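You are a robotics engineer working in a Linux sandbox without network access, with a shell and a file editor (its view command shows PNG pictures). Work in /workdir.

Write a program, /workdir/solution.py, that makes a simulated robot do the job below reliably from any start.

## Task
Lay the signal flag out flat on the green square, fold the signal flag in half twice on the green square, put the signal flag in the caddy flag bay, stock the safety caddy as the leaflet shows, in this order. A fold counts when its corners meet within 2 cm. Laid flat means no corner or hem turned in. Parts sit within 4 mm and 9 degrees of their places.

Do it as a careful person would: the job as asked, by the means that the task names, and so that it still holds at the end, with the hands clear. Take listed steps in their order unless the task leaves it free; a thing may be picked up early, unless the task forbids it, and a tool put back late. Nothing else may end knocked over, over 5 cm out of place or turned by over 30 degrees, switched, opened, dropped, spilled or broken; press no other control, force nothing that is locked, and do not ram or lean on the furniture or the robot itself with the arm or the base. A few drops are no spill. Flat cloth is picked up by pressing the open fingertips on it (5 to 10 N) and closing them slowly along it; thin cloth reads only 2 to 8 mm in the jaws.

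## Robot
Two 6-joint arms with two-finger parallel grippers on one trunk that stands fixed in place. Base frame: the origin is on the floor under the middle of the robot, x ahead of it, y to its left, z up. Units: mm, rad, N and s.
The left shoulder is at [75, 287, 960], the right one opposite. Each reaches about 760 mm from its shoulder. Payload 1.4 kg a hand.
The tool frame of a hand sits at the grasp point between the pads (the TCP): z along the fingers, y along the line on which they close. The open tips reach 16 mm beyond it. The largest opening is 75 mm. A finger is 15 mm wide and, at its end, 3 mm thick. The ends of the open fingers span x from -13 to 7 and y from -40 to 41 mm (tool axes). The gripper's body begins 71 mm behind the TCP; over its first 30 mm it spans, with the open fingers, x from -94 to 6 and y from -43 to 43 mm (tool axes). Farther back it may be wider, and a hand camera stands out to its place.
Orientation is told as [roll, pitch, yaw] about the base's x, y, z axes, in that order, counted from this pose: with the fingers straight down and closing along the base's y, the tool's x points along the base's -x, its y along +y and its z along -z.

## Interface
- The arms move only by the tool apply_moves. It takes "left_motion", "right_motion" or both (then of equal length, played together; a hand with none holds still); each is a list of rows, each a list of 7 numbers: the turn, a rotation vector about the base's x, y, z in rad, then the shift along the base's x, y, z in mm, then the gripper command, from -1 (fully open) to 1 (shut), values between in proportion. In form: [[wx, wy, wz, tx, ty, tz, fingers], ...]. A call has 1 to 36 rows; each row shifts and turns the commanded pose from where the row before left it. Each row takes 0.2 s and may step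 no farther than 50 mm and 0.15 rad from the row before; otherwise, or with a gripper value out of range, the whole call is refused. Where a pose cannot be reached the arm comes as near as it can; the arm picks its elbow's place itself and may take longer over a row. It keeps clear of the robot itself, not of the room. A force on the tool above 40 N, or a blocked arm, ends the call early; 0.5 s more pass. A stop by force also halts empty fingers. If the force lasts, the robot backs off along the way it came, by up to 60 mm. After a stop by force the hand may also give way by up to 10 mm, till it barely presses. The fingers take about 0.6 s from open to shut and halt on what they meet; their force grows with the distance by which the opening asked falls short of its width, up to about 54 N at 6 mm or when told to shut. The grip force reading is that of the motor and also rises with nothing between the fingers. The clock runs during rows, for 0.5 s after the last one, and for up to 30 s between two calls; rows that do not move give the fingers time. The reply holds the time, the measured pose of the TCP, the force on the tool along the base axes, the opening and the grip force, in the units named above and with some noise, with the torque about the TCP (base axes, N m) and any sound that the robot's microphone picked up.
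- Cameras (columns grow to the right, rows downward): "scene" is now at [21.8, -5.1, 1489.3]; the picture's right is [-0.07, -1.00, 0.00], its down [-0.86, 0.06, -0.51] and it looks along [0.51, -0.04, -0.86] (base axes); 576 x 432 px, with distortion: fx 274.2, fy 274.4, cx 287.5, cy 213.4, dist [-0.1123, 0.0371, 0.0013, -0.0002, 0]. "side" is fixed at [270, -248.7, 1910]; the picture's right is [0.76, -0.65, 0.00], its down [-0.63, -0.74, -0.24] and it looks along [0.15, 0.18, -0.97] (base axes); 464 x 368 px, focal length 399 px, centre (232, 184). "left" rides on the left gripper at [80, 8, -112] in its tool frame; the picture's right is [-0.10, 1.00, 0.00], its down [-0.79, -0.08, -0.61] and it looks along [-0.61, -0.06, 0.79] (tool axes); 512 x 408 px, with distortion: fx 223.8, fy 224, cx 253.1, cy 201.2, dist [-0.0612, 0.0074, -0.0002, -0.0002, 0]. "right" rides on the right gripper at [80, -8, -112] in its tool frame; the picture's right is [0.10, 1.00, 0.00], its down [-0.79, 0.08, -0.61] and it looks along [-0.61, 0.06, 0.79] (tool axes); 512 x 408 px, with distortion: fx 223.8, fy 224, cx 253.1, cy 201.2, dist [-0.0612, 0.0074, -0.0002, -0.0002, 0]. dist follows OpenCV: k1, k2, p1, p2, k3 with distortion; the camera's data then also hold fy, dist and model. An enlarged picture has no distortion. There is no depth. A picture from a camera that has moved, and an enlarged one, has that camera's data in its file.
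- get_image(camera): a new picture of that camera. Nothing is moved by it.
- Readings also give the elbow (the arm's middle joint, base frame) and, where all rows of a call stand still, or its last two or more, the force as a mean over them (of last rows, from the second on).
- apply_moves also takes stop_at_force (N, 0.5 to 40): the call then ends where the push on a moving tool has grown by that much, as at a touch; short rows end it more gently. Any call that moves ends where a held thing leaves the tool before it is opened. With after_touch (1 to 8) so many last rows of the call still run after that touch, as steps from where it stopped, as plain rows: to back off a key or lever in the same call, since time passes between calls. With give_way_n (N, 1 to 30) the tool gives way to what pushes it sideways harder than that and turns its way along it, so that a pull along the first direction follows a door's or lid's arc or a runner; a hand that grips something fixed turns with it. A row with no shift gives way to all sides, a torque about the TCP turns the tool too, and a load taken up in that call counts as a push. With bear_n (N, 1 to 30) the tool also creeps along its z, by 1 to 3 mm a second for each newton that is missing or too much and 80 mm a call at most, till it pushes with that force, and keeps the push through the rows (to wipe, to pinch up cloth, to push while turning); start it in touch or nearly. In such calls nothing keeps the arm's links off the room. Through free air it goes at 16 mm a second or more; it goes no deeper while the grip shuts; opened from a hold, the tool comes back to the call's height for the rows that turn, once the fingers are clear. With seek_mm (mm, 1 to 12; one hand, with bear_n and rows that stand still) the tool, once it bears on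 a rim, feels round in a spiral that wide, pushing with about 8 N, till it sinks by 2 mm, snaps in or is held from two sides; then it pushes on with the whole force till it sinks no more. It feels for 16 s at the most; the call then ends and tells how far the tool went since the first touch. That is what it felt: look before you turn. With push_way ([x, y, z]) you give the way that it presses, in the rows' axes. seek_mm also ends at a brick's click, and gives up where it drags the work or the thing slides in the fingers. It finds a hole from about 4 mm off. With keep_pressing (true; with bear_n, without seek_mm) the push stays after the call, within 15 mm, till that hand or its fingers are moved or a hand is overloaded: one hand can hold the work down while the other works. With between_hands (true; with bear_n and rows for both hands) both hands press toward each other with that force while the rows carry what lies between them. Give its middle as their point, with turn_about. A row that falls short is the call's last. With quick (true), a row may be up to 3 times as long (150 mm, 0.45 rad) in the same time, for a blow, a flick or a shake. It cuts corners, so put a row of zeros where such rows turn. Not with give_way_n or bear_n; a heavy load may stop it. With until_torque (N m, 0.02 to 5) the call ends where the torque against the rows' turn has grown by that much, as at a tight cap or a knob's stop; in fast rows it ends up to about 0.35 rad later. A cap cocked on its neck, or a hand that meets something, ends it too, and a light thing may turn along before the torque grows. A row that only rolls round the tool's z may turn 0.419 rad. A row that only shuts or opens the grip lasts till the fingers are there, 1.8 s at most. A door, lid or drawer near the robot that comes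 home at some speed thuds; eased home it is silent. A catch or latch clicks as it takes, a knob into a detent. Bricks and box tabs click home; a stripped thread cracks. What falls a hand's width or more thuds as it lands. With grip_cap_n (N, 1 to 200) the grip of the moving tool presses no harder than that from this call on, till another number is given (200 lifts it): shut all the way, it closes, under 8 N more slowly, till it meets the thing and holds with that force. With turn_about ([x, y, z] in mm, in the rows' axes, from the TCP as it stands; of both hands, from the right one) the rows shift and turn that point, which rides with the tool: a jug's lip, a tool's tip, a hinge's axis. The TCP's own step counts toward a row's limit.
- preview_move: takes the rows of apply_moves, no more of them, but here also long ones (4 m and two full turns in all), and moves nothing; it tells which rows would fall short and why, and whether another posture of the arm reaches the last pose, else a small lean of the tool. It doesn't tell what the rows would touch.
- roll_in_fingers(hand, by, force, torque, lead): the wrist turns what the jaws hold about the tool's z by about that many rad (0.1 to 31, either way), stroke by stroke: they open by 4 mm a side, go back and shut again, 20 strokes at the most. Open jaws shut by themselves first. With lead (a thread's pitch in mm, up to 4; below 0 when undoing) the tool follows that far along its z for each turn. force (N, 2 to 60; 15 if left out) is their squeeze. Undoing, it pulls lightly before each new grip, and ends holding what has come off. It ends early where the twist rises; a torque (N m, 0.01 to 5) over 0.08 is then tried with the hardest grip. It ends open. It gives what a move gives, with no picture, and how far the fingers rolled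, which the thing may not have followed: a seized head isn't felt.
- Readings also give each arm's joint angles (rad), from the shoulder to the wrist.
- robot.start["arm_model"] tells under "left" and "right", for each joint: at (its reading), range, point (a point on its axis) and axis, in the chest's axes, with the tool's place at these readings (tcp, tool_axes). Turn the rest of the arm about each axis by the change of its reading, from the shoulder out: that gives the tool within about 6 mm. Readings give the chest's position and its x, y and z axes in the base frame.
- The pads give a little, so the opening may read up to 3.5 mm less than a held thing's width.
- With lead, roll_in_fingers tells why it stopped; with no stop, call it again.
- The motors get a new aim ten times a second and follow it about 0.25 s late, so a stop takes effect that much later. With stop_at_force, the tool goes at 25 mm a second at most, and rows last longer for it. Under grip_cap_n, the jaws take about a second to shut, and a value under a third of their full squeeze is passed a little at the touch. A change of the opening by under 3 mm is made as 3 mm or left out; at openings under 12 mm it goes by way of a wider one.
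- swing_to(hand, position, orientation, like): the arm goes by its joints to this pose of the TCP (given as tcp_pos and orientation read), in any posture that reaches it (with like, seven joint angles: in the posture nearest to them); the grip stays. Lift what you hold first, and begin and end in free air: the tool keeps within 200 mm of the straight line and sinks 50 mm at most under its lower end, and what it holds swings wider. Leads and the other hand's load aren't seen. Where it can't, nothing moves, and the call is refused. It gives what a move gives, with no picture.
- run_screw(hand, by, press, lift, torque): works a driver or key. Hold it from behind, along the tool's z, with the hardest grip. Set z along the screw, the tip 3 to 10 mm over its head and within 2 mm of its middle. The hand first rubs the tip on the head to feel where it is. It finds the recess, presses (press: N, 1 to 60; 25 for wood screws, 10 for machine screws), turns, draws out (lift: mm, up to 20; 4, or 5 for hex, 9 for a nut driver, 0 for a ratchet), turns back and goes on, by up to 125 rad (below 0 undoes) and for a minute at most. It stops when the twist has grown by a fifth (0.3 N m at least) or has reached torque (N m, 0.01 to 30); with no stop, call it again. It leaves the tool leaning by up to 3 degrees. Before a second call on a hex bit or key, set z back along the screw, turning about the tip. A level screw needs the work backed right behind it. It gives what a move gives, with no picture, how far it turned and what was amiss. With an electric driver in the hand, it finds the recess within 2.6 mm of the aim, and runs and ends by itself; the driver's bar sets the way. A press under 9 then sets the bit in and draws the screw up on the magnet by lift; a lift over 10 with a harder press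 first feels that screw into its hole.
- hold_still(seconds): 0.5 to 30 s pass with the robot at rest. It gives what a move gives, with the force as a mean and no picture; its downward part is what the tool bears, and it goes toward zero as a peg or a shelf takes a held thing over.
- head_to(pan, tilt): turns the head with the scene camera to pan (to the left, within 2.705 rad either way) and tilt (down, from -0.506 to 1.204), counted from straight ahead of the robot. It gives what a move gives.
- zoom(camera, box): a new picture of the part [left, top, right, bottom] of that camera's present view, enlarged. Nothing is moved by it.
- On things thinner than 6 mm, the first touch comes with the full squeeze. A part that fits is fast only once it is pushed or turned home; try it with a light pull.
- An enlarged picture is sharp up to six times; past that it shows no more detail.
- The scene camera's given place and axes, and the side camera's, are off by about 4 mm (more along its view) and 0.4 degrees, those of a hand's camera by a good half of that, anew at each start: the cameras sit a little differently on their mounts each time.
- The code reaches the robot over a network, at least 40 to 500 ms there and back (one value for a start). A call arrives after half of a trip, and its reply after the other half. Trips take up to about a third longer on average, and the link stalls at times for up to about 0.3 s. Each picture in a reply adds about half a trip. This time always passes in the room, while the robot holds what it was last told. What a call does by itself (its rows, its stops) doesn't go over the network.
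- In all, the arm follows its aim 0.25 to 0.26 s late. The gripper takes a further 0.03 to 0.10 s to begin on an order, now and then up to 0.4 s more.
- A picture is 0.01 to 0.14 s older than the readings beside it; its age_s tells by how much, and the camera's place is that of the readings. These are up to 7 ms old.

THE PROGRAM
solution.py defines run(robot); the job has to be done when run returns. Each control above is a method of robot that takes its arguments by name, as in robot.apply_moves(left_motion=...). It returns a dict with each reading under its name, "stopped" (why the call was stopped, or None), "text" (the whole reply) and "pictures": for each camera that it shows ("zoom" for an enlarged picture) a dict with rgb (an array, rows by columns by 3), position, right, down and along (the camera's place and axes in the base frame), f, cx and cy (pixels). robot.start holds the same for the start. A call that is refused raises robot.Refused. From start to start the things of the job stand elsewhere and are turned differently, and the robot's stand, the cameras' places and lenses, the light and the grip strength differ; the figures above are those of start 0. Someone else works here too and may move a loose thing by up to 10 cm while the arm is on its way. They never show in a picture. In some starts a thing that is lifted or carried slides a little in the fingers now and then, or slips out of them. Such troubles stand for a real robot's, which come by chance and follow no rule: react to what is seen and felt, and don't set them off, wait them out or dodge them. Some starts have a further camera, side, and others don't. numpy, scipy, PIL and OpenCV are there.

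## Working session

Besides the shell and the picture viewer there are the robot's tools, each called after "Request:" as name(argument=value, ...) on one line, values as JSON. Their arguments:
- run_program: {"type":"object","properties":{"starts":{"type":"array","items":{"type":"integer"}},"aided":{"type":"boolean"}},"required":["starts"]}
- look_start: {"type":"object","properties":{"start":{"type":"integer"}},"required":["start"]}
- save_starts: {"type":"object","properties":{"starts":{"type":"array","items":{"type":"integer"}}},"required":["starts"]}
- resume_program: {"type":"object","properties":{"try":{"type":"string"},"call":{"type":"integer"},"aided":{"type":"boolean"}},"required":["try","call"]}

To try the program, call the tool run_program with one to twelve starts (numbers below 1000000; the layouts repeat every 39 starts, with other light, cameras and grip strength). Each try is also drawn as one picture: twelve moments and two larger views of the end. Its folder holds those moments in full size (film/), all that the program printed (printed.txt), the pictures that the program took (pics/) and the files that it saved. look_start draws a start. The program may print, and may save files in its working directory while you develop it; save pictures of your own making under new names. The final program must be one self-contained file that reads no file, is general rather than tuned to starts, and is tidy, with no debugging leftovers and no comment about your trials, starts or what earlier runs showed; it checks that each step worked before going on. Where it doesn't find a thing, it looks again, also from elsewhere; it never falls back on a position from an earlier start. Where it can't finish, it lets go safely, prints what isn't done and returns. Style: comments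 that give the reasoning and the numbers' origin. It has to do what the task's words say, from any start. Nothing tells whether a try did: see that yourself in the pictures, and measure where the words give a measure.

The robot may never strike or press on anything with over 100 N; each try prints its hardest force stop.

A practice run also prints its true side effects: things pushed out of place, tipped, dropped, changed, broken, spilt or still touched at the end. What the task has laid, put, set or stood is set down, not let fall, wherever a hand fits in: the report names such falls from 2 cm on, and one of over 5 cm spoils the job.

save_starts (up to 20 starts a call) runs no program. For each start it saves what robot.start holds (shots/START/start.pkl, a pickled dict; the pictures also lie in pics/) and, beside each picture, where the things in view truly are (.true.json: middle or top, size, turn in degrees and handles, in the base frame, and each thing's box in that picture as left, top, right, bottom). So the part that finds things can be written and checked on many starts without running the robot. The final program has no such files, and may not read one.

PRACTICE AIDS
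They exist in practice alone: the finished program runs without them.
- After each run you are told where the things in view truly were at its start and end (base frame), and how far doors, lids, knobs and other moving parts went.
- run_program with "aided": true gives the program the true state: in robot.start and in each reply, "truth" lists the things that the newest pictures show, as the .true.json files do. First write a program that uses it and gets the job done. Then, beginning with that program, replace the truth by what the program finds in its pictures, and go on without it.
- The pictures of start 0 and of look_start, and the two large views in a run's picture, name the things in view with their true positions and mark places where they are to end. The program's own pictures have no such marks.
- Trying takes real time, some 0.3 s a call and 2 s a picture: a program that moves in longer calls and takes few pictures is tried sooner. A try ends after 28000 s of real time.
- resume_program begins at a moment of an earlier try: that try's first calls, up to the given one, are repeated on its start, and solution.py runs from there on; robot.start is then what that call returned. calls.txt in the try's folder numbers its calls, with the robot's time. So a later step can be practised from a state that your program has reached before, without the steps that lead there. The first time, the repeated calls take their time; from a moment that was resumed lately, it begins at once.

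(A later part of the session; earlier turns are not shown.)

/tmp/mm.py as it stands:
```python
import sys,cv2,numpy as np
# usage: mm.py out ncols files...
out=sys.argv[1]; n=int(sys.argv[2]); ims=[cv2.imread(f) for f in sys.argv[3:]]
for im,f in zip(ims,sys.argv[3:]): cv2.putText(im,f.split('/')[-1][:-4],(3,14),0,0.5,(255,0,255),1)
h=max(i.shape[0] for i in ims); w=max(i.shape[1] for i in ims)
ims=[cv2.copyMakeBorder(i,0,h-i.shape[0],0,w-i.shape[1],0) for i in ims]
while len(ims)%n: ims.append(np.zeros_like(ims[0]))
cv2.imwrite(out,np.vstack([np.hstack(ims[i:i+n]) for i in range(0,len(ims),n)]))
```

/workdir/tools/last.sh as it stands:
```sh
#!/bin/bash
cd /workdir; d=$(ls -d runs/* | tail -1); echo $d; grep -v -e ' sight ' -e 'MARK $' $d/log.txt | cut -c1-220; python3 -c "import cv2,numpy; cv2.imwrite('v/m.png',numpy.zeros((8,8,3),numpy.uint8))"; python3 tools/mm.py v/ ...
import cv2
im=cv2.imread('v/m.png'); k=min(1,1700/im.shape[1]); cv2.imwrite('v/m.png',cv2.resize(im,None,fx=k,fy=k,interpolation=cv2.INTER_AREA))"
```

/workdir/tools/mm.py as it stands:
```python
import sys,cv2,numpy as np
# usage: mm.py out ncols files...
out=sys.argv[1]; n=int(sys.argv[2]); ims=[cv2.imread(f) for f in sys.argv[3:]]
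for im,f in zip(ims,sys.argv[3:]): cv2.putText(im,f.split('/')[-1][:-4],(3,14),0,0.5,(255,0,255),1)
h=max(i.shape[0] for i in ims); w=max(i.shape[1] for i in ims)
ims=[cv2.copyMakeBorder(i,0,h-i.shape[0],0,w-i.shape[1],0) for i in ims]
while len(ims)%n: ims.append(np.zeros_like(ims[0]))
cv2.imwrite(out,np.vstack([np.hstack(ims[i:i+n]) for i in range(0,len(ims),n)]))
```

Request:
resume_program(try="110_start0", call=303, aided=true)

```text
start 0: the program ran to its end; ended at 764 s after 45 calls; force stops 0; side effects: none; picture: runs/113_start0/film.png
truly, at the start (base frame, mm): signal flag middle [485.0, 176.0, 743.0], its own corners [[326.0, 320.0, 740.0], [334.0, 25.0, 740.0], [550.0, 239.0, 741.0], [629.0, 351.0, 740.0]], 74% lying open; green square top [485.0, 215.0, 740.0], turned -90.0 degrees; caddy flag bay top [437.0, -135.0, 744.0], turned -90.0 degrees; signal horn middle [485.0, -342.0, 804.0], turned 43.0 degrees; flashlight middle [572.0, -547.0, 797.0], turned 57.0 degrees; spare plug tube middle [487.0, -420.0, 790.0], turned -137.0 degrees; shear pin tube middle [365.0, -455.0, 775.0], turned -53.0 degrees; large bung middle [425.0, -474.0, 782.0], turned 18.0 degrees; medium bung middle [553.0, -440.0, 776.0], turned -125.0 degrees; small bung middle [420.0, -359.0, 770.0], turned -109.0 degrees; patch tub middle [360.0, -324.0, 778.0], turned -177.0 degrees; safety caddy middle [500.0, -135.0, 760.0], turned -90.0 degrees
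truly, at the end (base frame, mm): signal flag middle [421.0, 100.0, 743.0], its own corners [[499.0, 163.0, 743.0], [491.0, 197.0, 740.0], [519.0, 179.0, 740.0], [495.0, 165.0, 743.0]], 26% lying open; green square top [485.0, 215.0, 740.0], turned -90.0 degrees; caddy flag bay top [437.0, -135.0, 744.0], turned -90.0 degrees; signal horn middle [485.0, -342.0, 804.0], turned 43.0 degrees; flashlight middle [572.0, -547.0, 797.0], turned 57.0 degrees; spare plug tube middle [487.0, -420.0, 790.0], turned -137.0 degrees; shear pin tube middle [365.0, -455.0, 775.0], turned -53.0 degrees; large bung middle [425.0, -474.0, 782.0], turned 18.0 degrees; medium bung middle [553.0, -440.0, 776.0], turned -125.0 degrees; small bung middle [420.0, -359.0, 770.0], turned -109.0 degrees; patch tub middle [360.0, -324.0, 778.0], turned -177.0 degrees; safety caddy middle [500.0, -135.0, 760.0], turned -90.0 degrees
```

```bash
cd /workdir; tools/last.sh 4
```

```text
runs/113_start0
   1 #304 pairs {'AD': 7, 'BC': 32, 'AB': 35, 'DC': 26, 'AC': 24, 'BD': 29}
  53 #311 rolled [426.13  43.2  746.95] [427.45  68.15 747.  ]
  53 #311 [427.45  68.15 747.  ] 59.8 [[496, 192, 744], [479, 223, 740], [510, 211, 740], [490, 195, 744]] 758.0 0.26
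  72 #315 snap r0 [[499,193,743],[486,225,740],[515,210,740],[494,196,743]] 758.0 0.26
  72 #315 pairs {'AD': 6, 'BC': 33, 'AB': 35, 'DC': 25, 'AC': 24, 'BD': 30}
 129 #322 rolled [428.19  51.07 746.81] [429.76  75.97 746.19]
 129 #322 [429.76  75.97 746.19] 59.8 [[498, 211, 744], [483, 243, 740], [514, 229, 740], [494, 212, 744]] 760.0 0.26
 146 #326 snap r1 [[498,216,744],[487,248,740],[516,232,740],[494,217,744]] 759.0 0.26
 146 #326 pairs {'AD': 4, 'BC': 33, 'AB': 34, 'DC': 27, 'AC': 24, 'BD': 32}
 183 #333 rolled [427.37  71.46 746.85] [430.04  47.44 746.72]
 183 #333 [430.04  47.44 746.72] 59.7 [[497, 191, 744], [484, 223, 740], [514, 209, 740], [494, 191, 744]] 761.0 0.26
 198 #337 snap r2 [[498,190,743],[488,223,740],[517,206,740],[495,191,743]] 760.0 0.26
 198 #337 pairs {'AD': 3, 'BC': 34, 'AB': 35, 'DC': 27, 'AC': 25, 'BD': 33}
 232 #344 rolled [427.87  60.74 747.09] [430.72  37.83 746.64]
 232 #344 [430.72  37.83 746.64] 59.7 [[500, 166, 743], [488, 198, 740], [518, 184, 740], [496, 167, 743]] 760.0 0.26
 248 #348 snap r3 [[499,163,743],[491,197,740],[519,179,740],[495,165,743]] 760.0 0.26
 248 #348 pairs {'AD': 4, 'BC': 33, 'AB': 35, 'DC': 28, 'AC': 26, 'BD': 32}
```

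View /workdir/v/m.png

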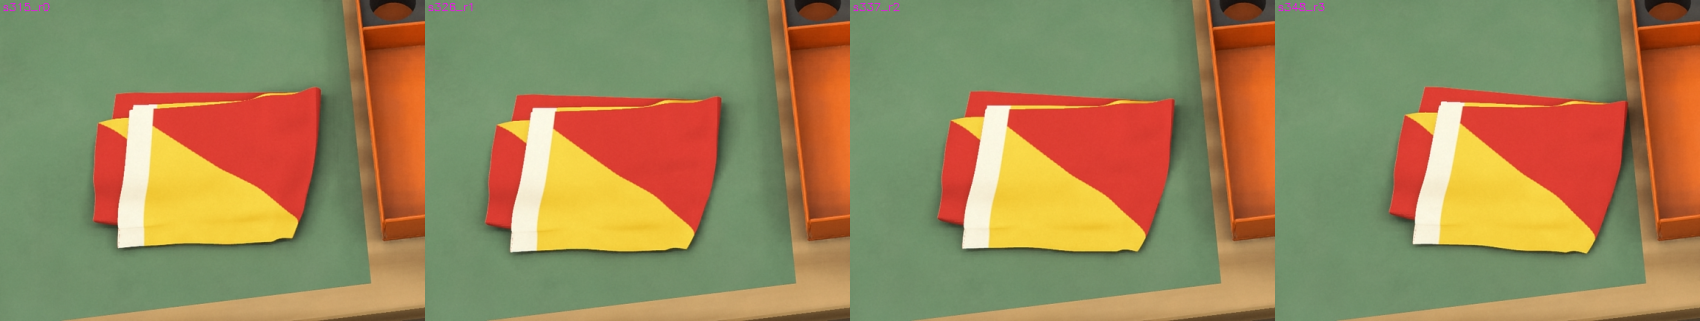

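View /workdir/v/a.png

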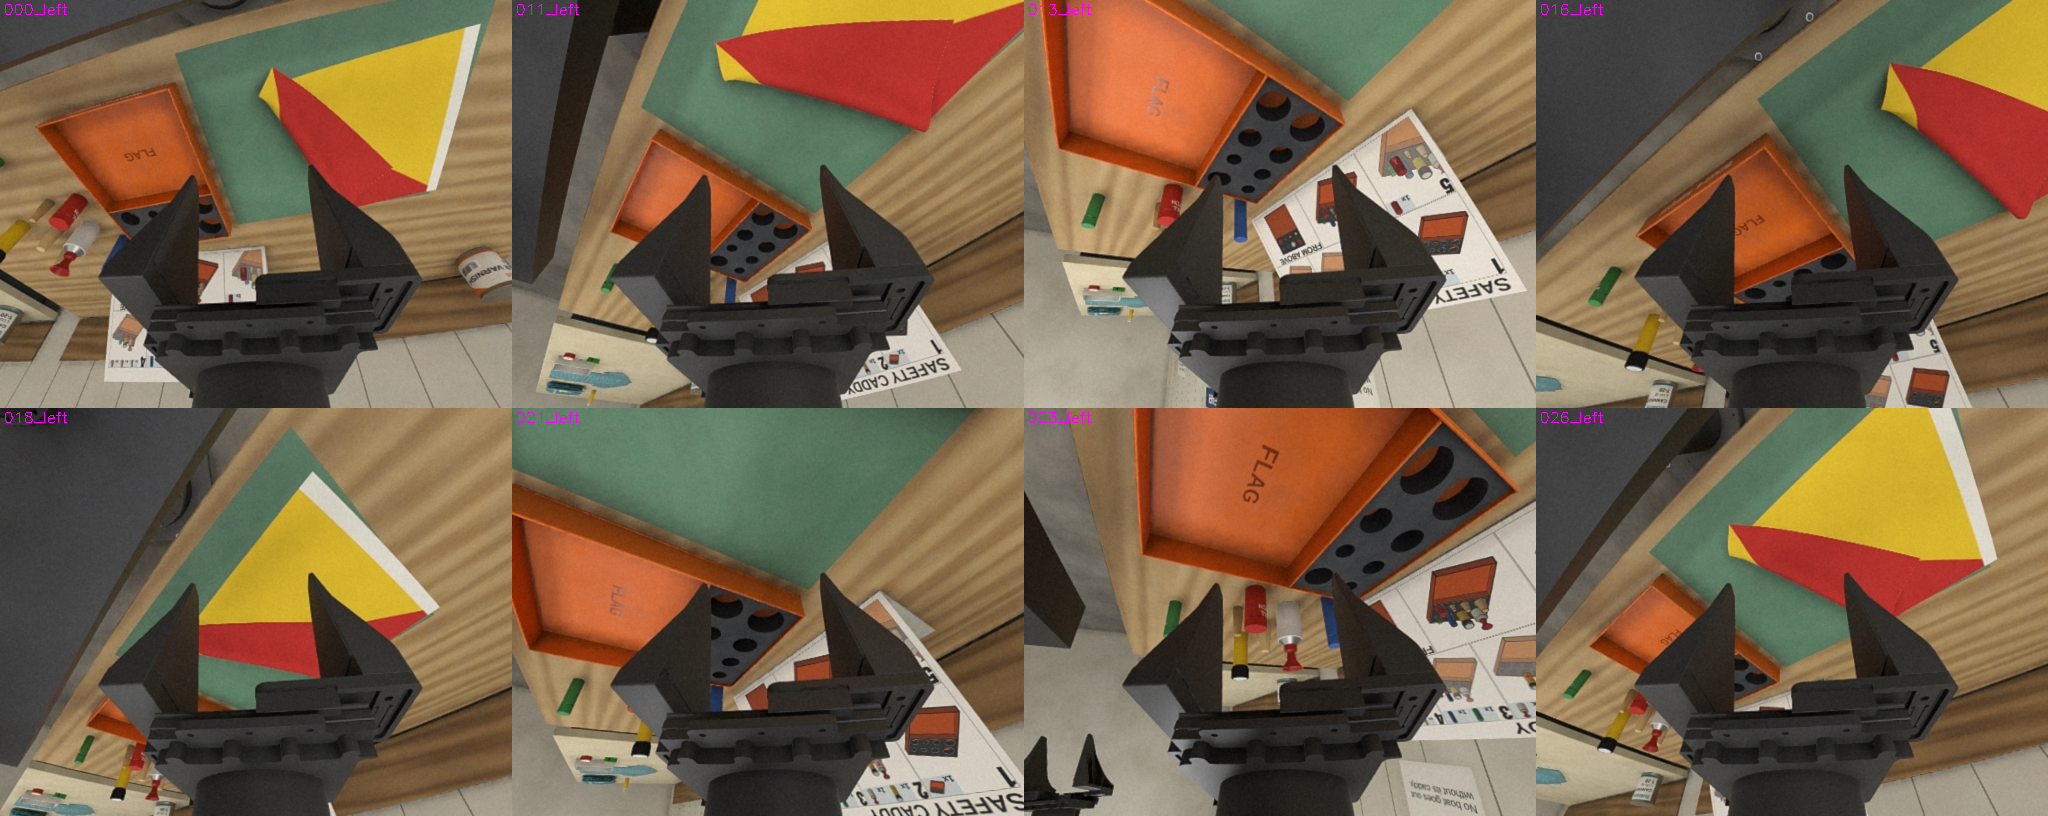

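```bash
cd /workdir; for r in 053 054 055 056 057 058 059 060 061 062 063; do d=runs/${r}_start0; echo "== $r $(grep -o "restore(robot,'[0-9_a-z]*',[0-9]*)" $d/solution.py 2>/dev/null | tail -1)"; grep -e snap -e stroke -e fold $d/log.txt | cut -c1-130 | head -24; done
```

```text
== 053 restore(robot,'009_start0',38)
   1 #39 snap start [[326.0, 320.0, 740.0], [334.0, 25.0, 740.0], [550.0, 239.0, 741.0], [629.0, 351.0, 740.0]] 769.0 0.74
  24 #45 snap k0 [[307.0, 324.0, 740.0], [368.0, 36.0, 740.0], [542.0, 286.0, 741.0], [600.0, 409.0, 740.0]] 768.0 0.74
  54 #47 snap k1 [[281.0, 212.0, 740.0], [493.0, 9.0, 740.0], [494.0, 313.0, 741.0], [475.0, 447.0, 740.0]] 765.0 0.73
  84 #49 snap k2 [[330.0, 119.0, 740.0], [619.0, 54.0, 740.0], [450.0, 304.0, 741.0], [360.0, 402.0, 740.0]] 765.0 0.71
  91 #52 snap end [[330.0, 117.0, 740.0], [620.0, 54.0, 740.0], [450.0, 305.0, 741.0], [360.0, 403.0, 740.0]] 765.0 0.71
== 054 restore(robot,'053_start0',52)
  92 #53 snap start [[330.0, 117.0, 740.0], [620.0, 54.0, 740.0], [450.0, 305.0, 741.0], [360.0, 403.0, 740.0]] 765.0 0.71
 232 #73 snap hang [[614.0, 83.0, 1110.0], [633.0, 105.0, 815.0], [632.0, 358.0, 837.0], [593.0, 338.0, 1104.0]] 1143.0 0.1
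 249 #75 snap half [[480.0, 79.0, 901.0], [620.0, 71.0, 740.0], [612.0, 348.0, 740.0], [460.0, 336.0, 910.0]] 923.0 0.38
 271 #77 snap laid [[310.0, 78.0, 743.0], [608.0, 88.0, 740.0], [597.0, 345.0, 740.0], [291.0, 336.0, 755.0]] 767.0 0.76
 321 #88 snap end [[297.0, 95.0, 740.0], [604.0, 85.0, 740.0], [604.0, 345.0, 740.0], [292.0, 344.0, 740.0]] 760.0 0.79
== 055 restore(robot,'054_start0',88)
 299 #89 snap start [[297.0, 95.0, 740.0], [604.0, 85.0, 740.0], [604.0, 345.0, 740.0], [292.0, 344.0, 740.0]] 760.0 0.79
 330 #97 snap k0 [[322.0, 99.0, 740.0], [607.0, 74.0, 741.0], [623.0, 363.0, 740.0], [316.0, 346.0, 740.0]] 760.0 0.75
 373 #105 snap k1 [[321.0, 93.0, 741.0], [625.0, 103.0, 741.0], [634.0, 383.0, 740.0], [373.0, 335.0, 740.0]] 768.0 0.59
 429 #113 snap k2 [[375.0, 96.0, 741.0], [671.0, 80.0, 743.0], [682.0, 357.0, 740.0], [377.0, 331.0, 740.0]] 760.0 0.57
 463 #121 snap k3 [[377.0, 76.0, 741.0], [634.0, 82.0, 743.0], [651.0, 353.0, 740.0], [359.0, 335.0, 740.0]] 759.0 0.53
 508 #129 snap k4 [[386.0, 83.0, 742.0], [657.0, 118.0, 743.0], [691.0, 389.0, 740.0], [406.0, 324.0, 741.0]] 762.0 0.45
 515 #132 snap end [[386.0, 83.0, 742.0], [657.0, 118.0, 743.0], [691.0, 389.0, 740.0], [406.0, 324.0, 741.0]] 762.0 0.45
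== 056 restore(robot,'040_start0',73)
  82 #74 snap start [[326.0, 320.0, 740.0], [334.0, 60.0, 740.0], [608.0, 196.0, 741.0], [629.0, 351.0, 740.0]] 761.0 0.78
 127 #83 snap moved [[300.0, 422.0, 740.0], [314.0, 164.0, 740.0], [584.0, 304.0, 741.0], [603.0, 460.0, 740.0]] 762.0 0.78
 147 #89 stroke [557.82 243.46] [573.08 129.47] [14.93 10.03 11.26  9.68]
 150 #91 snap k0 [[300.0, 422.0, 740.0], [316.0, 171.0, 740.0], [596.0, 291.0, 741.0], [603.0, 460.0, 740.0]] 763.0 0.78
 172 #97 stroke [509.84 225.07] [525.1  111.09] [14.73 10.89 10.36  9.63]
 174 #99 snap k1 [[300.0, 422.0, 740.0], [321.0, 169.0, 740.0], [610.0, 266.0, 741.0], [603.0, 460.0, 740.0]] 758.0 0.8
 189 #105 stroke [569.68 230.23] [584.94 116.25] [14.5  11.7   9.64 10.1 ]
 191 #107 snap k2 [[300.0, 422.0, 740.0], [324.0, 185.0, 741.0], [621.0, 252.0, 741.0], [603.0, 460.0, 740.0]] 757.0 0.81
 204 #113 stroke [471.85 207.35] [487.11  93.37] [16.07  8.94 11.17  8.74]
 206 #115 snap k3 [[300.0, 422.0, 740.0], [324.0, 185.0, 741.0], [621.0, 252.0, 741.0], [603.0, 460.0, 740.0]] 757.0 0.81
 220 #121 stroke [560.48 223.61] [575.74 109.63] [15.89 10.21  9.38 12.18]
 222 #123 snap k4 [[300.0, 422.0, 740.0], [324.0, 186.0, 741.0], [622.0, 252.0, 741.0], [603.0, 460.0, 740.0]] 757.0 0.81
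 232 #129 stroke [511.22 214.72] [526.48 100.74] [15.   10.16 10.43  9.68]
 234 #131 snap k5 [[300.0, 422.0, 740.0], [324.0, 186.0, 741.0], [622.0, 252.0, 741.0], [603.0, 460.0, 740.0]] 757.0 0.81
 238 #133 snap end [[300.0, 422.0, 740.0], [324.0, 186.0, 741.0], [622.0, 252.0, 741.0], [603.0, 460.0, 740.0]] 757.0 0.81
== 057 restore(robot,'056_start0',133)
 165 #134 snap start [[300.0, 422.0, 740.0], [324.0, 186.0, 741.0], [622.0, 252.0, 741.0], [603.0, 460.0, 740.0]] 757.0 0.81
 191 #140 stroke [471.82 207.57] [488.41  83.68] [6.75 3.2  1.4  2.2 ]
 193 #142 snap k0 [[300.0, 422.0, 740.0], [324.0, 186.0, 741.0], [621.0, 252.0, 741.0], [603.0, 460.0, 740.0]] 757.0 0.81
 216 #148 stroke [540.77 220.13] [557.35  96.24] [6.05 4.58 0.46 3.36]
 218 #150 snap k1 [[300.0, 422.0, 740.0], [324.0, 189.0, 741.0], [623.0, 250.0, 741.0], [603.0, 460.0, 740.0]] 758.0 0.81
 246 #156 stroke [402.77 195.87] [419.35  71.97] [7.03 1.28 2.13 2.62]
 248 #158 snap k2 [[300.0, 421.0, 740.0], [324.0, 159.0, 741.0], [612.0, 259.0, 741.0], [603.0, 460.0, 740.0]] 760.0 0.81
 274 #164 stroke [473.14 202.68] [490.13  78.84] [7.02 2.21 2.38 1.12]
 276 #166 snap k3 [[300.0, 421.0, 740.0], [330.0, 171.0, 740.0], [617.0, 244.0, 741.0], [603.0, 460.0, 740.0]] 759.0 0.82
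 305 #172 stroke [542.07 215.28] [559.06  91.44] [7.53 2.49 1.74 2.8 ]
 307 #174 snap k4 [[300.0, 421.0, 740.0], [333.0, 177.0, 741.0], [634.0, 213.0, 741.0], [603.0, 460.0, 740.0]] 759.0 0.84
 330 #180 stroke [404.79 185.88] [421.78  62.04] [7.17 1.39 2.4  2.39]
 332 #182 snap k5 [[300.0, 421.0, 740.0], [331.0, 171.0, 740.0], [631.0, 218.0, 741.0], [603.0, 460.0, 740.0]] 760.0 0.84
 355 #188 stroke [474.2  194.95] [491.19  71.11] [8.75 1.54 1.33 2.33]
 357 #190 snap k6 [[300.0, 421.0, 740.0], [332.0, 172.0, 740.0], [631.0, 218.0, 741.0], [603.0, 460.0, 740.0]] 760.0 0.84
 361 #192 snap end [[300.0, 421.0, 740.0], [332.0, 172.0, 740.0], [631.0, 218.0, 741.0], [603.0, 460.0, 740.0]] 760.0 0.84
== 058 restore(robot,'057_start0',192)
 146 #193 snap start [[300.0, 421.0, 740.0], [332.0, 172.0, 740.0], [631.0, 218.0, 741.0], [603.0, 460.0, 740.0]] 760.0 0.84
 170 #199 stroke [366.06 173.94] [382.36  55.05] [ 5.23  0.13  0.06 -0.46]
 172 #201 snap k0 [[300.0, 421.0, 740.0], [331.0, 169.0, 740.0], [629.0, 221.0, 741.0], [603.0, 460.0, 740.0]] 757.0 0.84
 193 #207 stroke [588.43 208.44] [604.74  89.55] [ 5.86  0.94  0.24 -0.86]
 194 #209 snap k1 [[300.0, 421.0, 740.0], [333.0, 178.0, 741.0], [634.0, 212.0, 741.0], [603.0, 460.0, 740.0]] 756.0 0.84
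 217 #215 stroke [474.86 190.14] [491.17  71.25] [ 4.47 -0.55  1.08 -0.87]
 219 #217 snap k2 [[300.0, 421.0, 740.0], [332.0, 175.0, 741.0], [633.0, 213.0, 741.0], [603.0, 460.0, 740.0]] 755.0 0.84
 243 #223 stroke [365.93 174.88] [382.24  55.99] [ 2.31 -0.82 -0.9  -0.45]
 245 #225 snap k3 [[300.0, 421.0, 740.0], [331.0, 169.0, 740.0], [630.0, 219.0, 741.0], [603.0, 460.0, 740.0]] 756.0 0.84
 265 #231 stroke [588.56 207.53] [604.86  88.65] [ 2.57  0.77 -0.82 -1.06]
 267 #233 snap k4 [[300.0, 421.0, 740.0], [333.0, 177.0, 741.0], [634.0, 212.0, 741.0], [603.0, 460.0, 740.0]] 756.0 0.84
 290 #239 stroke [474.9  189.89] [491.21  71.  ] [ 2.56 -1.73 -0.48 -0.92]
 292 #241 snap k5 [[300.0, 421.0, 740.0], [333.0, 174.0, 741.0], [633.0, 213.0, 741.0], [603.0, 460.0, 740.0]] 755.0 0.84
 322 #247 stroke [415.53 181.22] [431.83  62.33] [ 1.47 -1.79 -1.06 -1.96]
 328 #249 snap k6 [[280.0, 340.0, 740.0], [337.0, 92.0, 740.0], [630.0, 171.0, 741.0], [577.0, 410.0, 740.0]] 755.0 0.84
 356 #255 stroke [541.62 144.52] [570.12  27.95] [ 2.14 -1.06 -1.16 -0.66]
 359 #257 snap k7 [[317.0, 325.0, 740.0], [349.0, 79.0, 741.0], [650.0, 113.0, 741.0], [620.0, 362.0, 740.0]] 754.0 0.84
 363 #259 snap end [[317.0, 325.0, 740.0], [349.0, 79.0, 741.0], [650.0, 113.0, 741.0], [620.0, 362.0, 740.0]] 754.0 0.84
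== 059 restore(robot,'057_start0',192)
   2 #193 snap start [[300.0, 421.0, 740.0], [332.0, 172.0, 740.0], [631.0, 218.0, 741.0], [603.0, 460.0, 740.0]] 760.0 0.84
  25 #208 snap t0 [[300.0, 421.0, 740.0], [332.0, 172.0, 740.0], [631.0, 218.0, 741.0], [603.0, 460.0, 740.0]] 760.0 0.84
  27 #210 snap t1 [[300.0, 421.0, 740.0], [332.0, 172.0, 740.0], [631.0, 218.0, 741.0], [603.0, 460.0, 740.0]] 760.0 0.84
  30 #212 snap t2 [[300.0, 421.0, 740.0], [332.0, 172.0, 740.0], [631.0, 218.0, 741.0], [603.0, 460.0, 740.0]] 760.0 0.84
  32 #214 snap t3 [[300.0, 421.0, 740.0], [332.0, 172.0, 740.0], [631.0, 218.0, 741.0], [603.0, 460.0, 740.0]] 760.0 0.84
  35 #216 snap t4 [[300.0, 421.0, 740.0], [332.0, 172.0, 740.0], [631.0, 218.0, 741.0], [603.0, 460.0, 740.0]] 760.0 0.84
  44 #221 snap end [[300.0, 421.0, 740.0], [332.0, 172.0, 740.0], [631.0, 218.0, 741.0], [603.0, 460.0, 740.0]] 760.0 0.84
== 060 restore(robot,'057_start0',192)
   1 #193 snap start [[300.0, 421.0, 740.0], [332.0, 172.0, 740.0], [631.0, 218.0, 741.0], [603.0, 460.0, 740.0]] 760.0 0.84
  66 #203 snap moved [[337.0, 554.0, 740.0], [370.0, 305.0, 740.0], [670.0, 352.0, 741.0], [640.0, 594.0, 740.0]] 760.0 0.84
 181 #229 snap end [[314.0, 517.0, 740.0], [427.0, 188.0, 789.0], [655.0, 333.0, 741.0], [614.0, 572.0, 740.0]] 789.0 0.84
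== 061 restore(robot,'060_start0',203)
  69 #205 snap start [[337.0, 554.0, 740.0], [370.0, 305.0, 740.0], [670.0, 352.0, 741.0], [640.0, 594.0, 740.0]] 760.0 0.84
 111 #227 snap end [[337.0, 554.0, 740.0], [370.0, 305.0, 740.0], [670.0, 352.0, 741.0], [640.0, 594.0, 740.0]] 760.0 0.84
== 062 restore(robot,'060_start0',203)
   1 #204 snap start [[337.0, 554.0, 740.0], [370.0, 305.0, 740.0], [670.0, 352.0, 741.0], [640.0, 594.0, 740.0]] 760.0 0.84
  44 #229 snap end [[337.0, 554.0, 740.0], [370.0, 305.0, 740.0], [670.0, 352.0, 741.0], [640.0, 594.0, 740.0]] 760.0 0.84
== 063 restore(robot,'057_start0',192)
   1 #193 snap start [[300.0, 421.0, 740.0], [332.0, 172.0, 740.0], [631.0, 218.0, 741.0], [603.0, 460.0, 740.0]] 760.0 0.84
```

```bash
cd /workdir; for r in 038 039 040 041 042 043 064 065 066 067 068 069 070 071 072 073 074; do d=runs/${r}_start0; echo "== $r $(grep -o "restore(robot,'[0-9_a-z]*',[0-9]*)" $d/solution.py 2>/dev/null | tail -1)"; grep -e snap -e stroke  $d/log.txt | sed 's/\.0//g; s/, /,/g' | cut -c1-110 | head -14; done; sed -n '/^def run/,$p' runs/040_start0/solution.py; sed -n '/^def hover_stroke/,/^def flag_axes/p' dev/cloth.py
```

```text
== 038 restore(robot,'009_start0',38)
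   1 #39 snap start [[326,320,740],[334,25,740],[550,239,741],[629,351,740]] 769 0.74
  44 #54 snap end [[332,325,740],[338,31,740],[556,244,741],[636,355,740]] 768 0.74
== 039 restore(robot,'009_start0',38)
   1 #39 snap start [[326,320,740],[334,25,740],[550,239,741],[629,351,740]] 769 0.74
  65 #56 snap end [[330,318,740],[325,24,740],[549,226,744],[632,327,740]] 764 0.72
== 040 restore(robot,'009_start0',38)
   1 #39 snap start [[326,320,740],[334,25,740],[550,239,741],[629,351,740]] 769 0.74
  26 #46 snap k0 [[326,320,740],[332,38,740],[571,227,741],[629,351,740]] 768 0.75
  44 #52 snap k1 [[326,320,740],[331,45,740],[578,224,741],[629,351,740]] 768 0.75
  65 #59 snap k2 [[326,320,740],[331,48,740],[581,222,741],[629,351,740]] 769 0.76
  85 #66 snap k3 [[326,320,740],[331,48,740],[583,221,741],[629,351,740]] 766 0.76
 107 #73 snap k4 [[326,320,740],[334,60,740],[608,196,741],[629,351,740]] 761 0.78
== 041 restore(robot,'009_start0',38)
   1 #39 snap start [[326,320,740],[334,25,740],[550,239,741],[629,351,740]] 769 0.74
  26 #45 stroke [384.83  90.28] [420.     7.43] [15.46 14.97 159 16.47]
  37 #48 snap k0 [[325,319,740],[339,17,740],[548,238,741],[629,351,740]] 768 0.74
  60 #54 stroke [395.99  89.58] [431.16   6.74] [14.35 14.49 14.17 15.89]
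  70 #57 snap k1 [[325,319,740],[343,11,740],[546,236,741],[629,351,740]] 768 0.75
  94 #63 stroke [4422 109.12] [477.18  26.27] [13.95 15.4  13.1  14.7 ]
 101 #66 snap k2 [[325,318,740],[344,20,740],[551,227,741],[629,351,740]] 769 0.76
 124 #72 stroke [455.13 103.82] [490.29  20.97] [14.34 14.   14.81 15.52]
 131 #75 snap k3 [[325,318,740],[345,22,740],[551,225,741],[629,351,740]] 771 0.76
 162 #81 stroke [491.95 119.45] [527.12  36.6 ] [13.7  14.32 14.78 13.26]
 169 #84 snap k4 [[325,318,740],[344,23,740],[564,219,741],[629,351,740]] 773 0.76
== 042 restore(robot,'009_start0',38)
   1 #39 snap start [[326,320,740],[334,25,740],[550,239,741],[629,351,740]] 769 0.74
  38 #46 snap k0 [[328,355,740],[334,61,740],[552,274,741],[632,383,740]] 766 0.73
  53 #48 snap k1 [[329,364,740],[341,94,740],[553,300,760],[633,390,740]] 781 0.65
  77 #50 snap k2 [[297,399,740],[301,104,740],[519,316,741],[602,414,740]] 769 0.71
  95 #52 snap k3 [[326,395,740],[332,104,740],[551,314,741],[631,414,740]] 769 0.71
 116 #54 snap k4 [[305,360,740],[374,78,740],[543,330,741],[598,445,740]] 770 0.71
 137 #56 snap k5 [[284,298,740],[436,58,740],[517,349,741],[534,473,740]] 773 0.69
 145 #59 snap end [[284,298,740],[438,57,740],[518,350,741],[533,474,740]] 771 0.7
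== 043 restore(robot,'009_start0',38)
== 064 restore(robot,'057_start0',192)
   1 #193 snap start [[300,421,740],[332,172,740],[631,218,741],[603,460,740]] 760 0.84
  29 #201 snap moved [[269,395,740],[300,146,740],[600,191,741],[572,432,740]] 760 0.84
 186 #231 snap end [[272,384,740],[420,199,741],[524,193,742],[528,424,740]] 770 0.68
== 065 restore(robot,'009_start0',38)
   1 #39 snap start [[326,320,740],[334,25,740],[550,239,741],[629,351,740]] 769 0.74
  51 #48 snap moved [[302,445,740],[309,150,740],[522,368,741],[596,478,740]] 765 0.72
  76 #54 stroke [3467 181.45] [393.63  82.27] [8.47 4.66 2.95 41]
  78 #56 snap k0 [[299,441,740],[329,127,759],[511,362,741],[593,479,740]] 767 0.73
  97 #62 stroke [347.2  1688] [399.99  71.57] [8.26 1.82 3.33 3.78]
  98 #64 snap k1 [[299,440,740],[333,122,758],[509,361,741],[593,479,740]] 768 0.73
 128 #70 stroke [399.39 194.25] [453.26  98.34] [10.15  2.93  4.26  4.95]
 129 #72 snap k2 [[291,415,740],[347,110,750],[495,339,741],[581,474,740]] 773 0.74
 153 #78 stroke [3686 134.59] [433.2   45.96] [8.63 1.5  4.66 3.48]
 154 #80 snap k3 [[287,406,740],[357,99,749],[493,337,741],[576,474,740]] 772 0.74
 179 #86 stroke [438.44 180.44] [506.15  93.75] [10.13  4.75  2.54  5.17]
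 181 #88 snap k4 [[285,391,740],[371,92,748],[489,319,741],[571,473,740]] 772 0.75
 197 #94 stroke [398.68 115.68] [474.    35.51] [7.29 32 3.84 2.85]
 198 #96 snap k5 [[284,388,740],[375,95,749],[489,320,741],[570,473,740]] 772 0.74
== 066 restore(robot,'009_start0',38)
   1 #39 snap start [[326,320,740],[334,25,740],[550,239,741],[629,351,740]] 769 0.74
  33 #45 snap r0 [[381,426,740],[287,147,740],[565,273,741],[675,348,740]] 766 0.73
  52 #47 snap r1 [[466,522,740],[266,307,739],[570,307,741],[701,327,740]] 766 0.73
  87 #49 snap r2 [[560,565,740],[288,467,740],[558,326,741],[683,286,740]] 766 0.72
  99 #53 snap turned [[563,565,740],[289,469,740],[558,326,741],[683,284,740]] 766 0.72
 126 #60 snap p0 [[514,567,740],[247,441,731],[530,334,741],[656,317,740]] 765 0.7
 149 #62 snap p1 [[439,572,740],[259,425,647],[468,338,741],[593,329,740]] 766 0.64
 179 #64 snap p2 [[363,573,740],[293,401,583],[406,340,741],[529,340,740]] 768 0.54
 214 #66 snap p3 [[282,571,744],[308,360,525],[350,355,753],[462,338,740]] 778 0.38
 253 #68 snap b0 [[372,578,740],[269,395,571],[399,359,741],[521,319,740]] 768 0.53
 285 #70 snap b1 [[448,578,740],[228,393,653],[469,365,744],[591,313,740]] 770 0.62
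 311 #72 snap b2 [[521,578,740],[258,385,774],[547,363,743],[666,312,740]] 780 0.65
 333 #74 snap b3 [[576,579,740],[314,387,774],[602,364,744],[721,313,740]] 780 0.65
 346 #78 snap end [[576,579,740],[314,387,773],[602,363,743],[721,314,740]] 779 0.65
== 067 restore(robot,'053_start0',52)
 118 #53 snap start [[330,117,740],[620,54,740],[450,305,741],[360,403,740]] 765 0.71
 151 #61 snap shut [[375,119,740],[604,54,740],[444,311,741],[399,389,740]] 766 0.62
 219 #67 snap hang [[598,84,1106],[646,74,821],[626,347,811],[588,348,1110]] 1138 0.13
 249 #69 snap half [[515,77,896],[654,75,746],[615,332,740],[510,343,905]] 931 0.38
 282 #71 snap laid [[347,75,744],[650,75,746],[602,339,740],[344,343,744]] 778 0.76
 302 #75 snap opened [[307,76,740],[648,75,744],[600,340,740],[305,342,742]] 780 0.8
 312 #79 snap end [[314,75,740],[647,76,744],[600,340,740],[309,342,742]] 779 0.79
== 068 restore(robot,'057_start0',192)
   1 #193 snap start [[300,421,740],[332,172,740],[631,218,741],[603,460,740]] 760 0.84
  48 #208 snap after [[300,424,740],[331,175,740],[630,221,741],[603,462,740]] 760 0.83
  88 #221 snap after [[301,431,740],[337,179,741],[615,232,741],[604,466,740]] 758 0.84
 127 #234 snap after [[308,407,740],[340,153,741],[618,204,741],[611,437,740]] 757 0.84
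 130 #236 snap end [[308,407,740],[340,153,741],[618,204,741],[611,437,740]] 757 0.84
== 069 restore(robot,'009_start0',38)
   1 #39 snap start [[326,320,740],[334,25,740],[550,239,741],[629,351,740]] 769 0.74
  39 #45 snap m0 [[392,375,740],[373,95,740],[616,278,741],[697,381,740]] 765 0.74
  95 #55 snap r0 [[444,478,740],[270,258,740],[574,272,741],[699,311,740]] 767 0.73
 133 #58 snap r1 [[560,536,740],[289,464,741],[541,293,741],[665,250,740]] 768 0.73
 171 #61 snap r2 [[689,515,740],[428,618,741],[529,331,741],[602,222,740]] 768 0.73
 181 #65 snap turned [[689,515,740],[427,618,740],[529,331,741],[602,222,740]] 767 0.73
== 070 restore(robot,'069_start0',65)
 161 #66 snap start [[689,515,740],[427,618,740],[529,331,741],[602,222,740]] 767 0.73
 199 #74 snap p0 [[581,491,740],[338,631,740],[397,332,741],[455,215,740]] 766 0.73
 220 #76 snap p1 [[535,468,743],[298,629,743],[342,329,742],[401,218,740]] 770 0.65
 235 #78 snap p2 [[496,479,743],[274,642,621],[268,371,493],[375,219,740]] 768 0.5
 242 #80 snap p3 [[463,487,742],[286,631,580],[269,358,466],[350,220,740]] 766 0.42
 250 #82 snap p4 [[426,504,743],[278,594,523],[262,342,453],[328,224,740]] 760 0.36
 267 #84 snap p5 [[465,531,740],[258,522,552],[228,385,531],[384,239,740]] 758 0.49
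 293 #86 snap p6 [[554,528,740],[248,515,644],[217,373,636],[456,243,740]] 760 0.6
 328 #88 snap p7 [[620,528,740],[244,499,732],[232,351,752],[526,242,740]] 759 0.67
 353 #90 snap p8 [[676,530,740],[299,494,740],[291,344,752],[584,243,740]] 762 0.67
 367 #94 snap end [[677,530,740],[300,494,740],[292,344,752],[591,240,740]] 759 0.68
== 071 restore(robot,'070_start0',78)
  76 #79 snap start [[496,479,742],[278,641,621],[261,371,494],[375,219,740]] 768 0.51
  84 #81 snap p0 [[507,492,740],[287,620,619],[264,354,516],[399,220,740]] 762 0.56
  94 #83 snap p1 [[529,498,740],[271,597,630],[263,358,546],[428,219,740]] 757 0.63
 107 #85 snap p2 [[566,499,740],[248,578,665],[244,358,593],[466,214,740]] 754 0.72
 126 #87 snap p3 [[612,495,740],[253,563,711],[257,356,640],[507,209,740]] 760 0.79
 147 #89 snap p4 [[642,489,740],[269,558,740],[242,348,680],[538,204,740]] 758 0.84
 163 #91 snap p5 [[680,485,740],[308,555,740],[247,344,731],[576,200,740]] 759 0.87
 170 #95 snap end [[682,485,740],[309,555,740],[248,344,732],[577,200,740]] 759 0.87
== 072 restore(robot,'070_start0',78)
  14 #81 snap lifted [[343,534,742],[264,525,433],[274,222,440],[355,243,740]] 764 0.21
  33 #88 snap p0 [[461,431,77],[181,404,0],[347,160,7],[218,365,20]] 105 0.4
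  35 #90 snap p1 [[461,431,77],[181,404,0],[347,160,7],[218,365,20]] 105 0.4
  39 #92 snap p2 [[461,431,77],[181,404,0],[347,160,7],[218,365,20]] 105 0.4
  42 #94 snap p3 [[461,431,77],[181,404,0],[347,160,7],[218,365,20]] 105 0.4
  46 #96 snap p4 [[461,431,77],[181,404,0],[347,160,7],[218,365,20]] 105 0.4
  49 #98 snap p5 [[461,431,77],[181,404,0],[347,160,7],[218,365,20]] 105 0.4
  54 #102 snap end [[461,431,77],[181,404,0],[347,160,7],[218,365,20]] 105 0.4
== 073 restore(robot,'069_start0',65)
   1 #66 snap start [[689,515,740],[427,618,740],[529,331,741],[602,222,740]] 767 0.73
  50 #76 snap edge [[559,514,740],[296,617,740],[399,330,741],[472,221,740]] 765 0.73
  85 #85 snap q00 [[490,405,741],[295,611,740],[378,322,761],[462,260,740]] 787 0.54
  95 #87 snap q10 [[493,408,741],[291,611,740],[378,322,753],[463,258,740]] 786 0.55
 107 #89 snap q20 [[495,411,741],[289,611,741],[376,321,749],[462,253,740]] 785 0.57
 116 #91 snap q30 [[496,413,741],[287,611,742],[373,321,747],[460,251,740]] 784 0.56
 125 #93 snap q40 [[495,416,742],[283,610,742],[369,320,746],[456,247,740]] 782 0.57
 136 #95 snap q50 [[484,431,745],[281,604,708],[350,322,744],[448,249,740]] 775 0.5
 149 #97 snap q60 [[467,442,757],[270,596,671],[332,323,754],[442,249,740]] 772 0.46
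 159 #99 snap q70 [[447,457,753],[254,584,559],[244,291,495],[405,234,740]] 761 0.4
 167 #101 snap p0 [[463,464,743],[284,588,572],[254,305,497],[402,227,740]] 761 0.42
 177 #103 snap p1 [[506,458,740],[278,603,623],[230,343,535],[414,223,740]] 762 0.53
 191 #105 snap p2 [[564,454,740],[267,602,682],[220,407,603],[455,220,740]] 763 0.66
 209 #107 snap p3 [[598,450,740],[262,597,718],[222,411,643],[488,218,740]] 762 0.73
== 074 restore(robot,'057_start0',192)
   1 #193 snap start [[300,421,740],[332,172,740],[631,218,741],[603,460,740]] 760 0.84
  29 #200 snap m0 [[351,400,740],[386,151,740],[685,202,741],[653,442,740]] 760 0.84
 177 #218 snap turned [[659,579,740],[410,572,740],[428,270,741],[668,274,740]] 757 0.83
 223 #227 snap edge [[580,564,740],[331,573,740],[331,270,741],[570,259,740]] 757 0.83
 250 #234 snap q00 [[538,563,740],[275,564,626],[224,300,649],[532,258,740]] 747 0.74
 259 #236 snap p0 [[556,566,740],[257,565,646],[255,273,640],[551,260,740]] 745 0.81
 273 #238 snap p1 [[594,567,740],[258,564,681],[258,277,677],[589,262,740]] 747 0.92
 291 #240 snap p2 [[652,566,740],[273,569,740],[264,281,739],[642,261,740]] 752 1
 306 #242 snap p3 [[715,568,740],[336,566,740],[331,277,740],[710,263,740]] 752 1
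 313 #246 snap end [[715,568,740],[337,566,740],[332,277,740],[710,263,740]] 751 1
def run(robot):
    b=restore(robot,'009_start0',38); L,R=b.left,b.right; snap_sq(b,'start'); G=Gp(b)
    for k,h in enumerate((19,19,17,17,15)):
        m,n,w=fold_line(b); t=np.array([-n[1],n[0]]); LOG('fold',m,n,w)
        p=m-30*t
        hover_stroke(b,L,p-80*n,p+10*n,h,opening=70,step=8)
        aside(b,L); snap_sq(b,'k%d'%k); mark(b)
def hover_stroke(b,arm,a,e,h,opening=70,R=None,pics=0,step=8):
    d=unit(e-a); R=way_axes(arm,[a,e],heading(d)+math.pi/2) if R is None else R
    over(arm,a,R,opening,h=60)
    p=tcp_for(at_height(a,h),R); arm.go(p,R,step=20,rest=2); arm.settle(p,R,tolerance=2); LOG('from',arm.tip)
    n=max(1,pics)
    for k in range(1,n+1):
        p0,R0=arm.aimed; arm.go(p0+np.r_[(e-a)/n,TABLE+h-arm.tip[2]],R,step=step); LOG('at',arm.tip)
        if pics: snap_hand(b,arm,'st')
    arm.go(arm.aimed[0]+[0,0,70],R)
def flag_axes(b):
```

```bash
cd /workdir; for r in $(seq -w 010 052); do d=runs/${r}_start0; [ -f $d/log.txt ] || continue; echo "== $r: $(sed -n '/^def run/,$p' $d/solution.py | grep -o -E "restore\(robot,'[0-9]+|\b(pinch|press|wipe|glide|spread2?|scoop2?|stretch|nudge|tiplift|pull2|drag|hover_stroke|stroke1?|unpinch|hook_in|twist|plough|press_exact)\(b,[LRa-z]*" | sed "s/restore(robot,'/@/; s/(b,/:/" | uniq | tr '\n' ' ' | cut -c1-110) -> $(grep snap $d/log.txt | tail -1 | sed 's/\.0//g; s/, /,/g' | cut -d' ' -f4- | cut -c1-100)"; done
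```

```text
== 010: @009 pinch:L pinch:R  -> snap end [[351,92,759],[461,-23,785],[559,174,743],[563,303,740]] 800 0.59
== 011: @009  -> #60 snap up [[329,278,822],[288,88,740],[535,262,761],[585,363,740]] 844 0.59
== 012: @009 pinch:R pinch:L  -> snap end [[322,364,740],[332,74,746],[599,37,740],[580,413,740]] 774 0.78
== 013: @012  -> snap in [[439,337,1065],[441,78,1077],[477,59,826],[480,413,880]] 1110 0.16
== 014: @012 press:L press:R wipe:R press:R press:L wipe:L  -> snap two [[344,311,740],[331,42,759],[550,64,746],[583,396,753]] 767 0.55
== 015: @009  -> 1 #39 snap start [[326,320,740],[334,25,740],[550,239,741],[629,351,740]] 769 0.74
== 016: @015  -> #59 snap up [[349,327,740],[341,51,741],[552,238,771],[644,345,740]] 780 0.71
== 017: @009 pinch:L unpinch:L  -> #62 snap h50 [[359,356,752],[426,24,740],[514,168,741],[535,292,740]] 824 0.48
== 018: @009 press:L unpinch:L  -> #63 snap end [[322,301,742],[318,48,740],[544,253,742],[618,361,740]] 767 0.7
== 019: @009 press:L  -> #61 snap C [[353,330,740],[342,37,740],[547,236,748],[607,341,740]] 770 0.64
== 020: @009 press:L glide:L  -> snap end [[614,303,740],[353,308,741],[511,171,777],[625,167,741]] 779 0.35
== 021: @012 stroke:L stroke:R stroke:L  -> snap x [[323,363,743],[348,78,745],[538,23,740],[576,398,740]] 758 0.67
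== 022: @009 press:L  -> #59 snap end [[361,285,744],[330,29,740],[544,246,741],[618,358,740]] 768 0.69
== 023: @009  -> #66 snap B [[326,320,740],[334,25,740],[550,239,741],[629,351,740]] 769 0.74
== 024: @009 spread:L  -> #74 snap k2 [[340,321,740],[340,54,740],[596,201,748],[642,342,740]] 763 0.76
== 025: @009 press:arm  -> 1 #39 snap start [[326,320,740],[334,25,740],[550,239,741],[629,351,740]] 769 0.74
== 026: @009 scoop:R pinch:L  -> #54 snap B [[326,320,740],[334,25,740],[550,239,741],[629,351,740]] 769 0.74
== 027: @009  -> 
== 028: @009 pinch:L  -> #57 snap end [[352,301,746],[333,27,740],[550,241,741],[626,352,740]] 770 0.7
== 029: @009 hover_stroke:L  -> snap two [[367,211,740],[387,35,743],[565,119,742],[661,255,740]] 781 0.64
== 030: @009 hover_stroke:L  -> #62 snap two [[326,319,740],[334,47,740],[592,210,741],[629,350,740]] 766 0.77
== 031: @009 pinch:R pinch:L  -> 1 #39 snap start [[326,320,740],[334,25,740],[550,239,741],[629,351,740]] 769 0.74
== 032: @009 pinch:R pinch:L  -> snap end [[631,377,788],[593,57,753],[518,205,740],[445,396,744]] 788 0.62
== 033: @032  -> snap shz [[433,386,1110],[372,37,1101],[498,65,859],[470,374,819]] 1110 0.11
== 034: @009 drag:L spread2:L  -> snap k4 [[559,258,748],[283,122,740],[551,83,750],[632,166,740]] 791 0.52
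== 035: @009 press:R pinch:L  -> snap end [[322,475,768],[315,119,757],[461,341,741],[603,406,740]] 772 0.59
== 036: @012 pinch:R pinch:L  -> snap end [[430,360,740],[394,90,747],[615,36,741],[654,372,740]] 769 0.6
== 037: @012 stretch:  -> snap end [[309,455,741],[290,138,749],[520,83,740],[567,459,740]] 771 0.77
== 038: @009 nudge:L  -> #54 snap end [[332,325,740],[338,31,740],[556,244,741],[636,355,740]] 768 0.74
== 039: @009 nudge:L  -> #56 snap end [[330,318,740],[325,24,740],[549,226,744],[632,327,740]] 764 0.72
== 040: @009 hover_stroke:L  -> snap k4 [[326,320,740],[334,60,740],[608,196,741],[629,351,740]] 761 0.78
== 041: @009 stroke:L  -> snap k4 [[325,318,740],[344,23,740],[564,219,741],[629,351,740]] 773 0.76
== 042: @009 press:L glide:L  -> snap end [[284,298,740],[438,57,740],[518,350,741],[533,474,740]] 771 0.7
== 043: @009 press:L  -> 
== 044: @009 press:L  -> #48 snap end [[361,550,747],[370,254,758],[489,479,746],[572,471,740]] 778 0.38
== 045: @009 press:L  -> #55 snap end [[336,325,740],[348,30,740],[552,246,741],[634,340,740]] 766 0.67
== 046: @045  -> snap k3 [[336,325,740],[350,32,740],[553,231,747],[634,341,740]] 767 0.67
== 047: @045  -> #64 snap k3 [[347,315,740],[389,118,765],[620,11,771],[642,336,740]] 787 0.75
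== 048: @009 press:L glide:L tiplift:L  -> #46 snap moved [[324,415,740],[310,122,740],[543,319,741],[629,424,740]] 765 0.74
== 049: @048 press_exact:L tiplift:L  -> #49 snap start [[323,418,740],[309,125,740],[542,321,741],[628,427,740]] 765 0.74
== 050: @049 press_exact:L  -> #50 snap start [[323,418,740],[309,125,740],[542,321,741],[628,427,740]] 765 0.74
== 051: @009 press:L press_exact:R glide:R  -> snap end [[343,321,740],[387,73,775],[432,88,743],[621,333,740]] 785 0.65
== 052: @047 press:L press_exact:R glide:R  -> snap end [[351,289,746],[314,35,760],[549,1,749],[640,273,740]] 776 0.63
```

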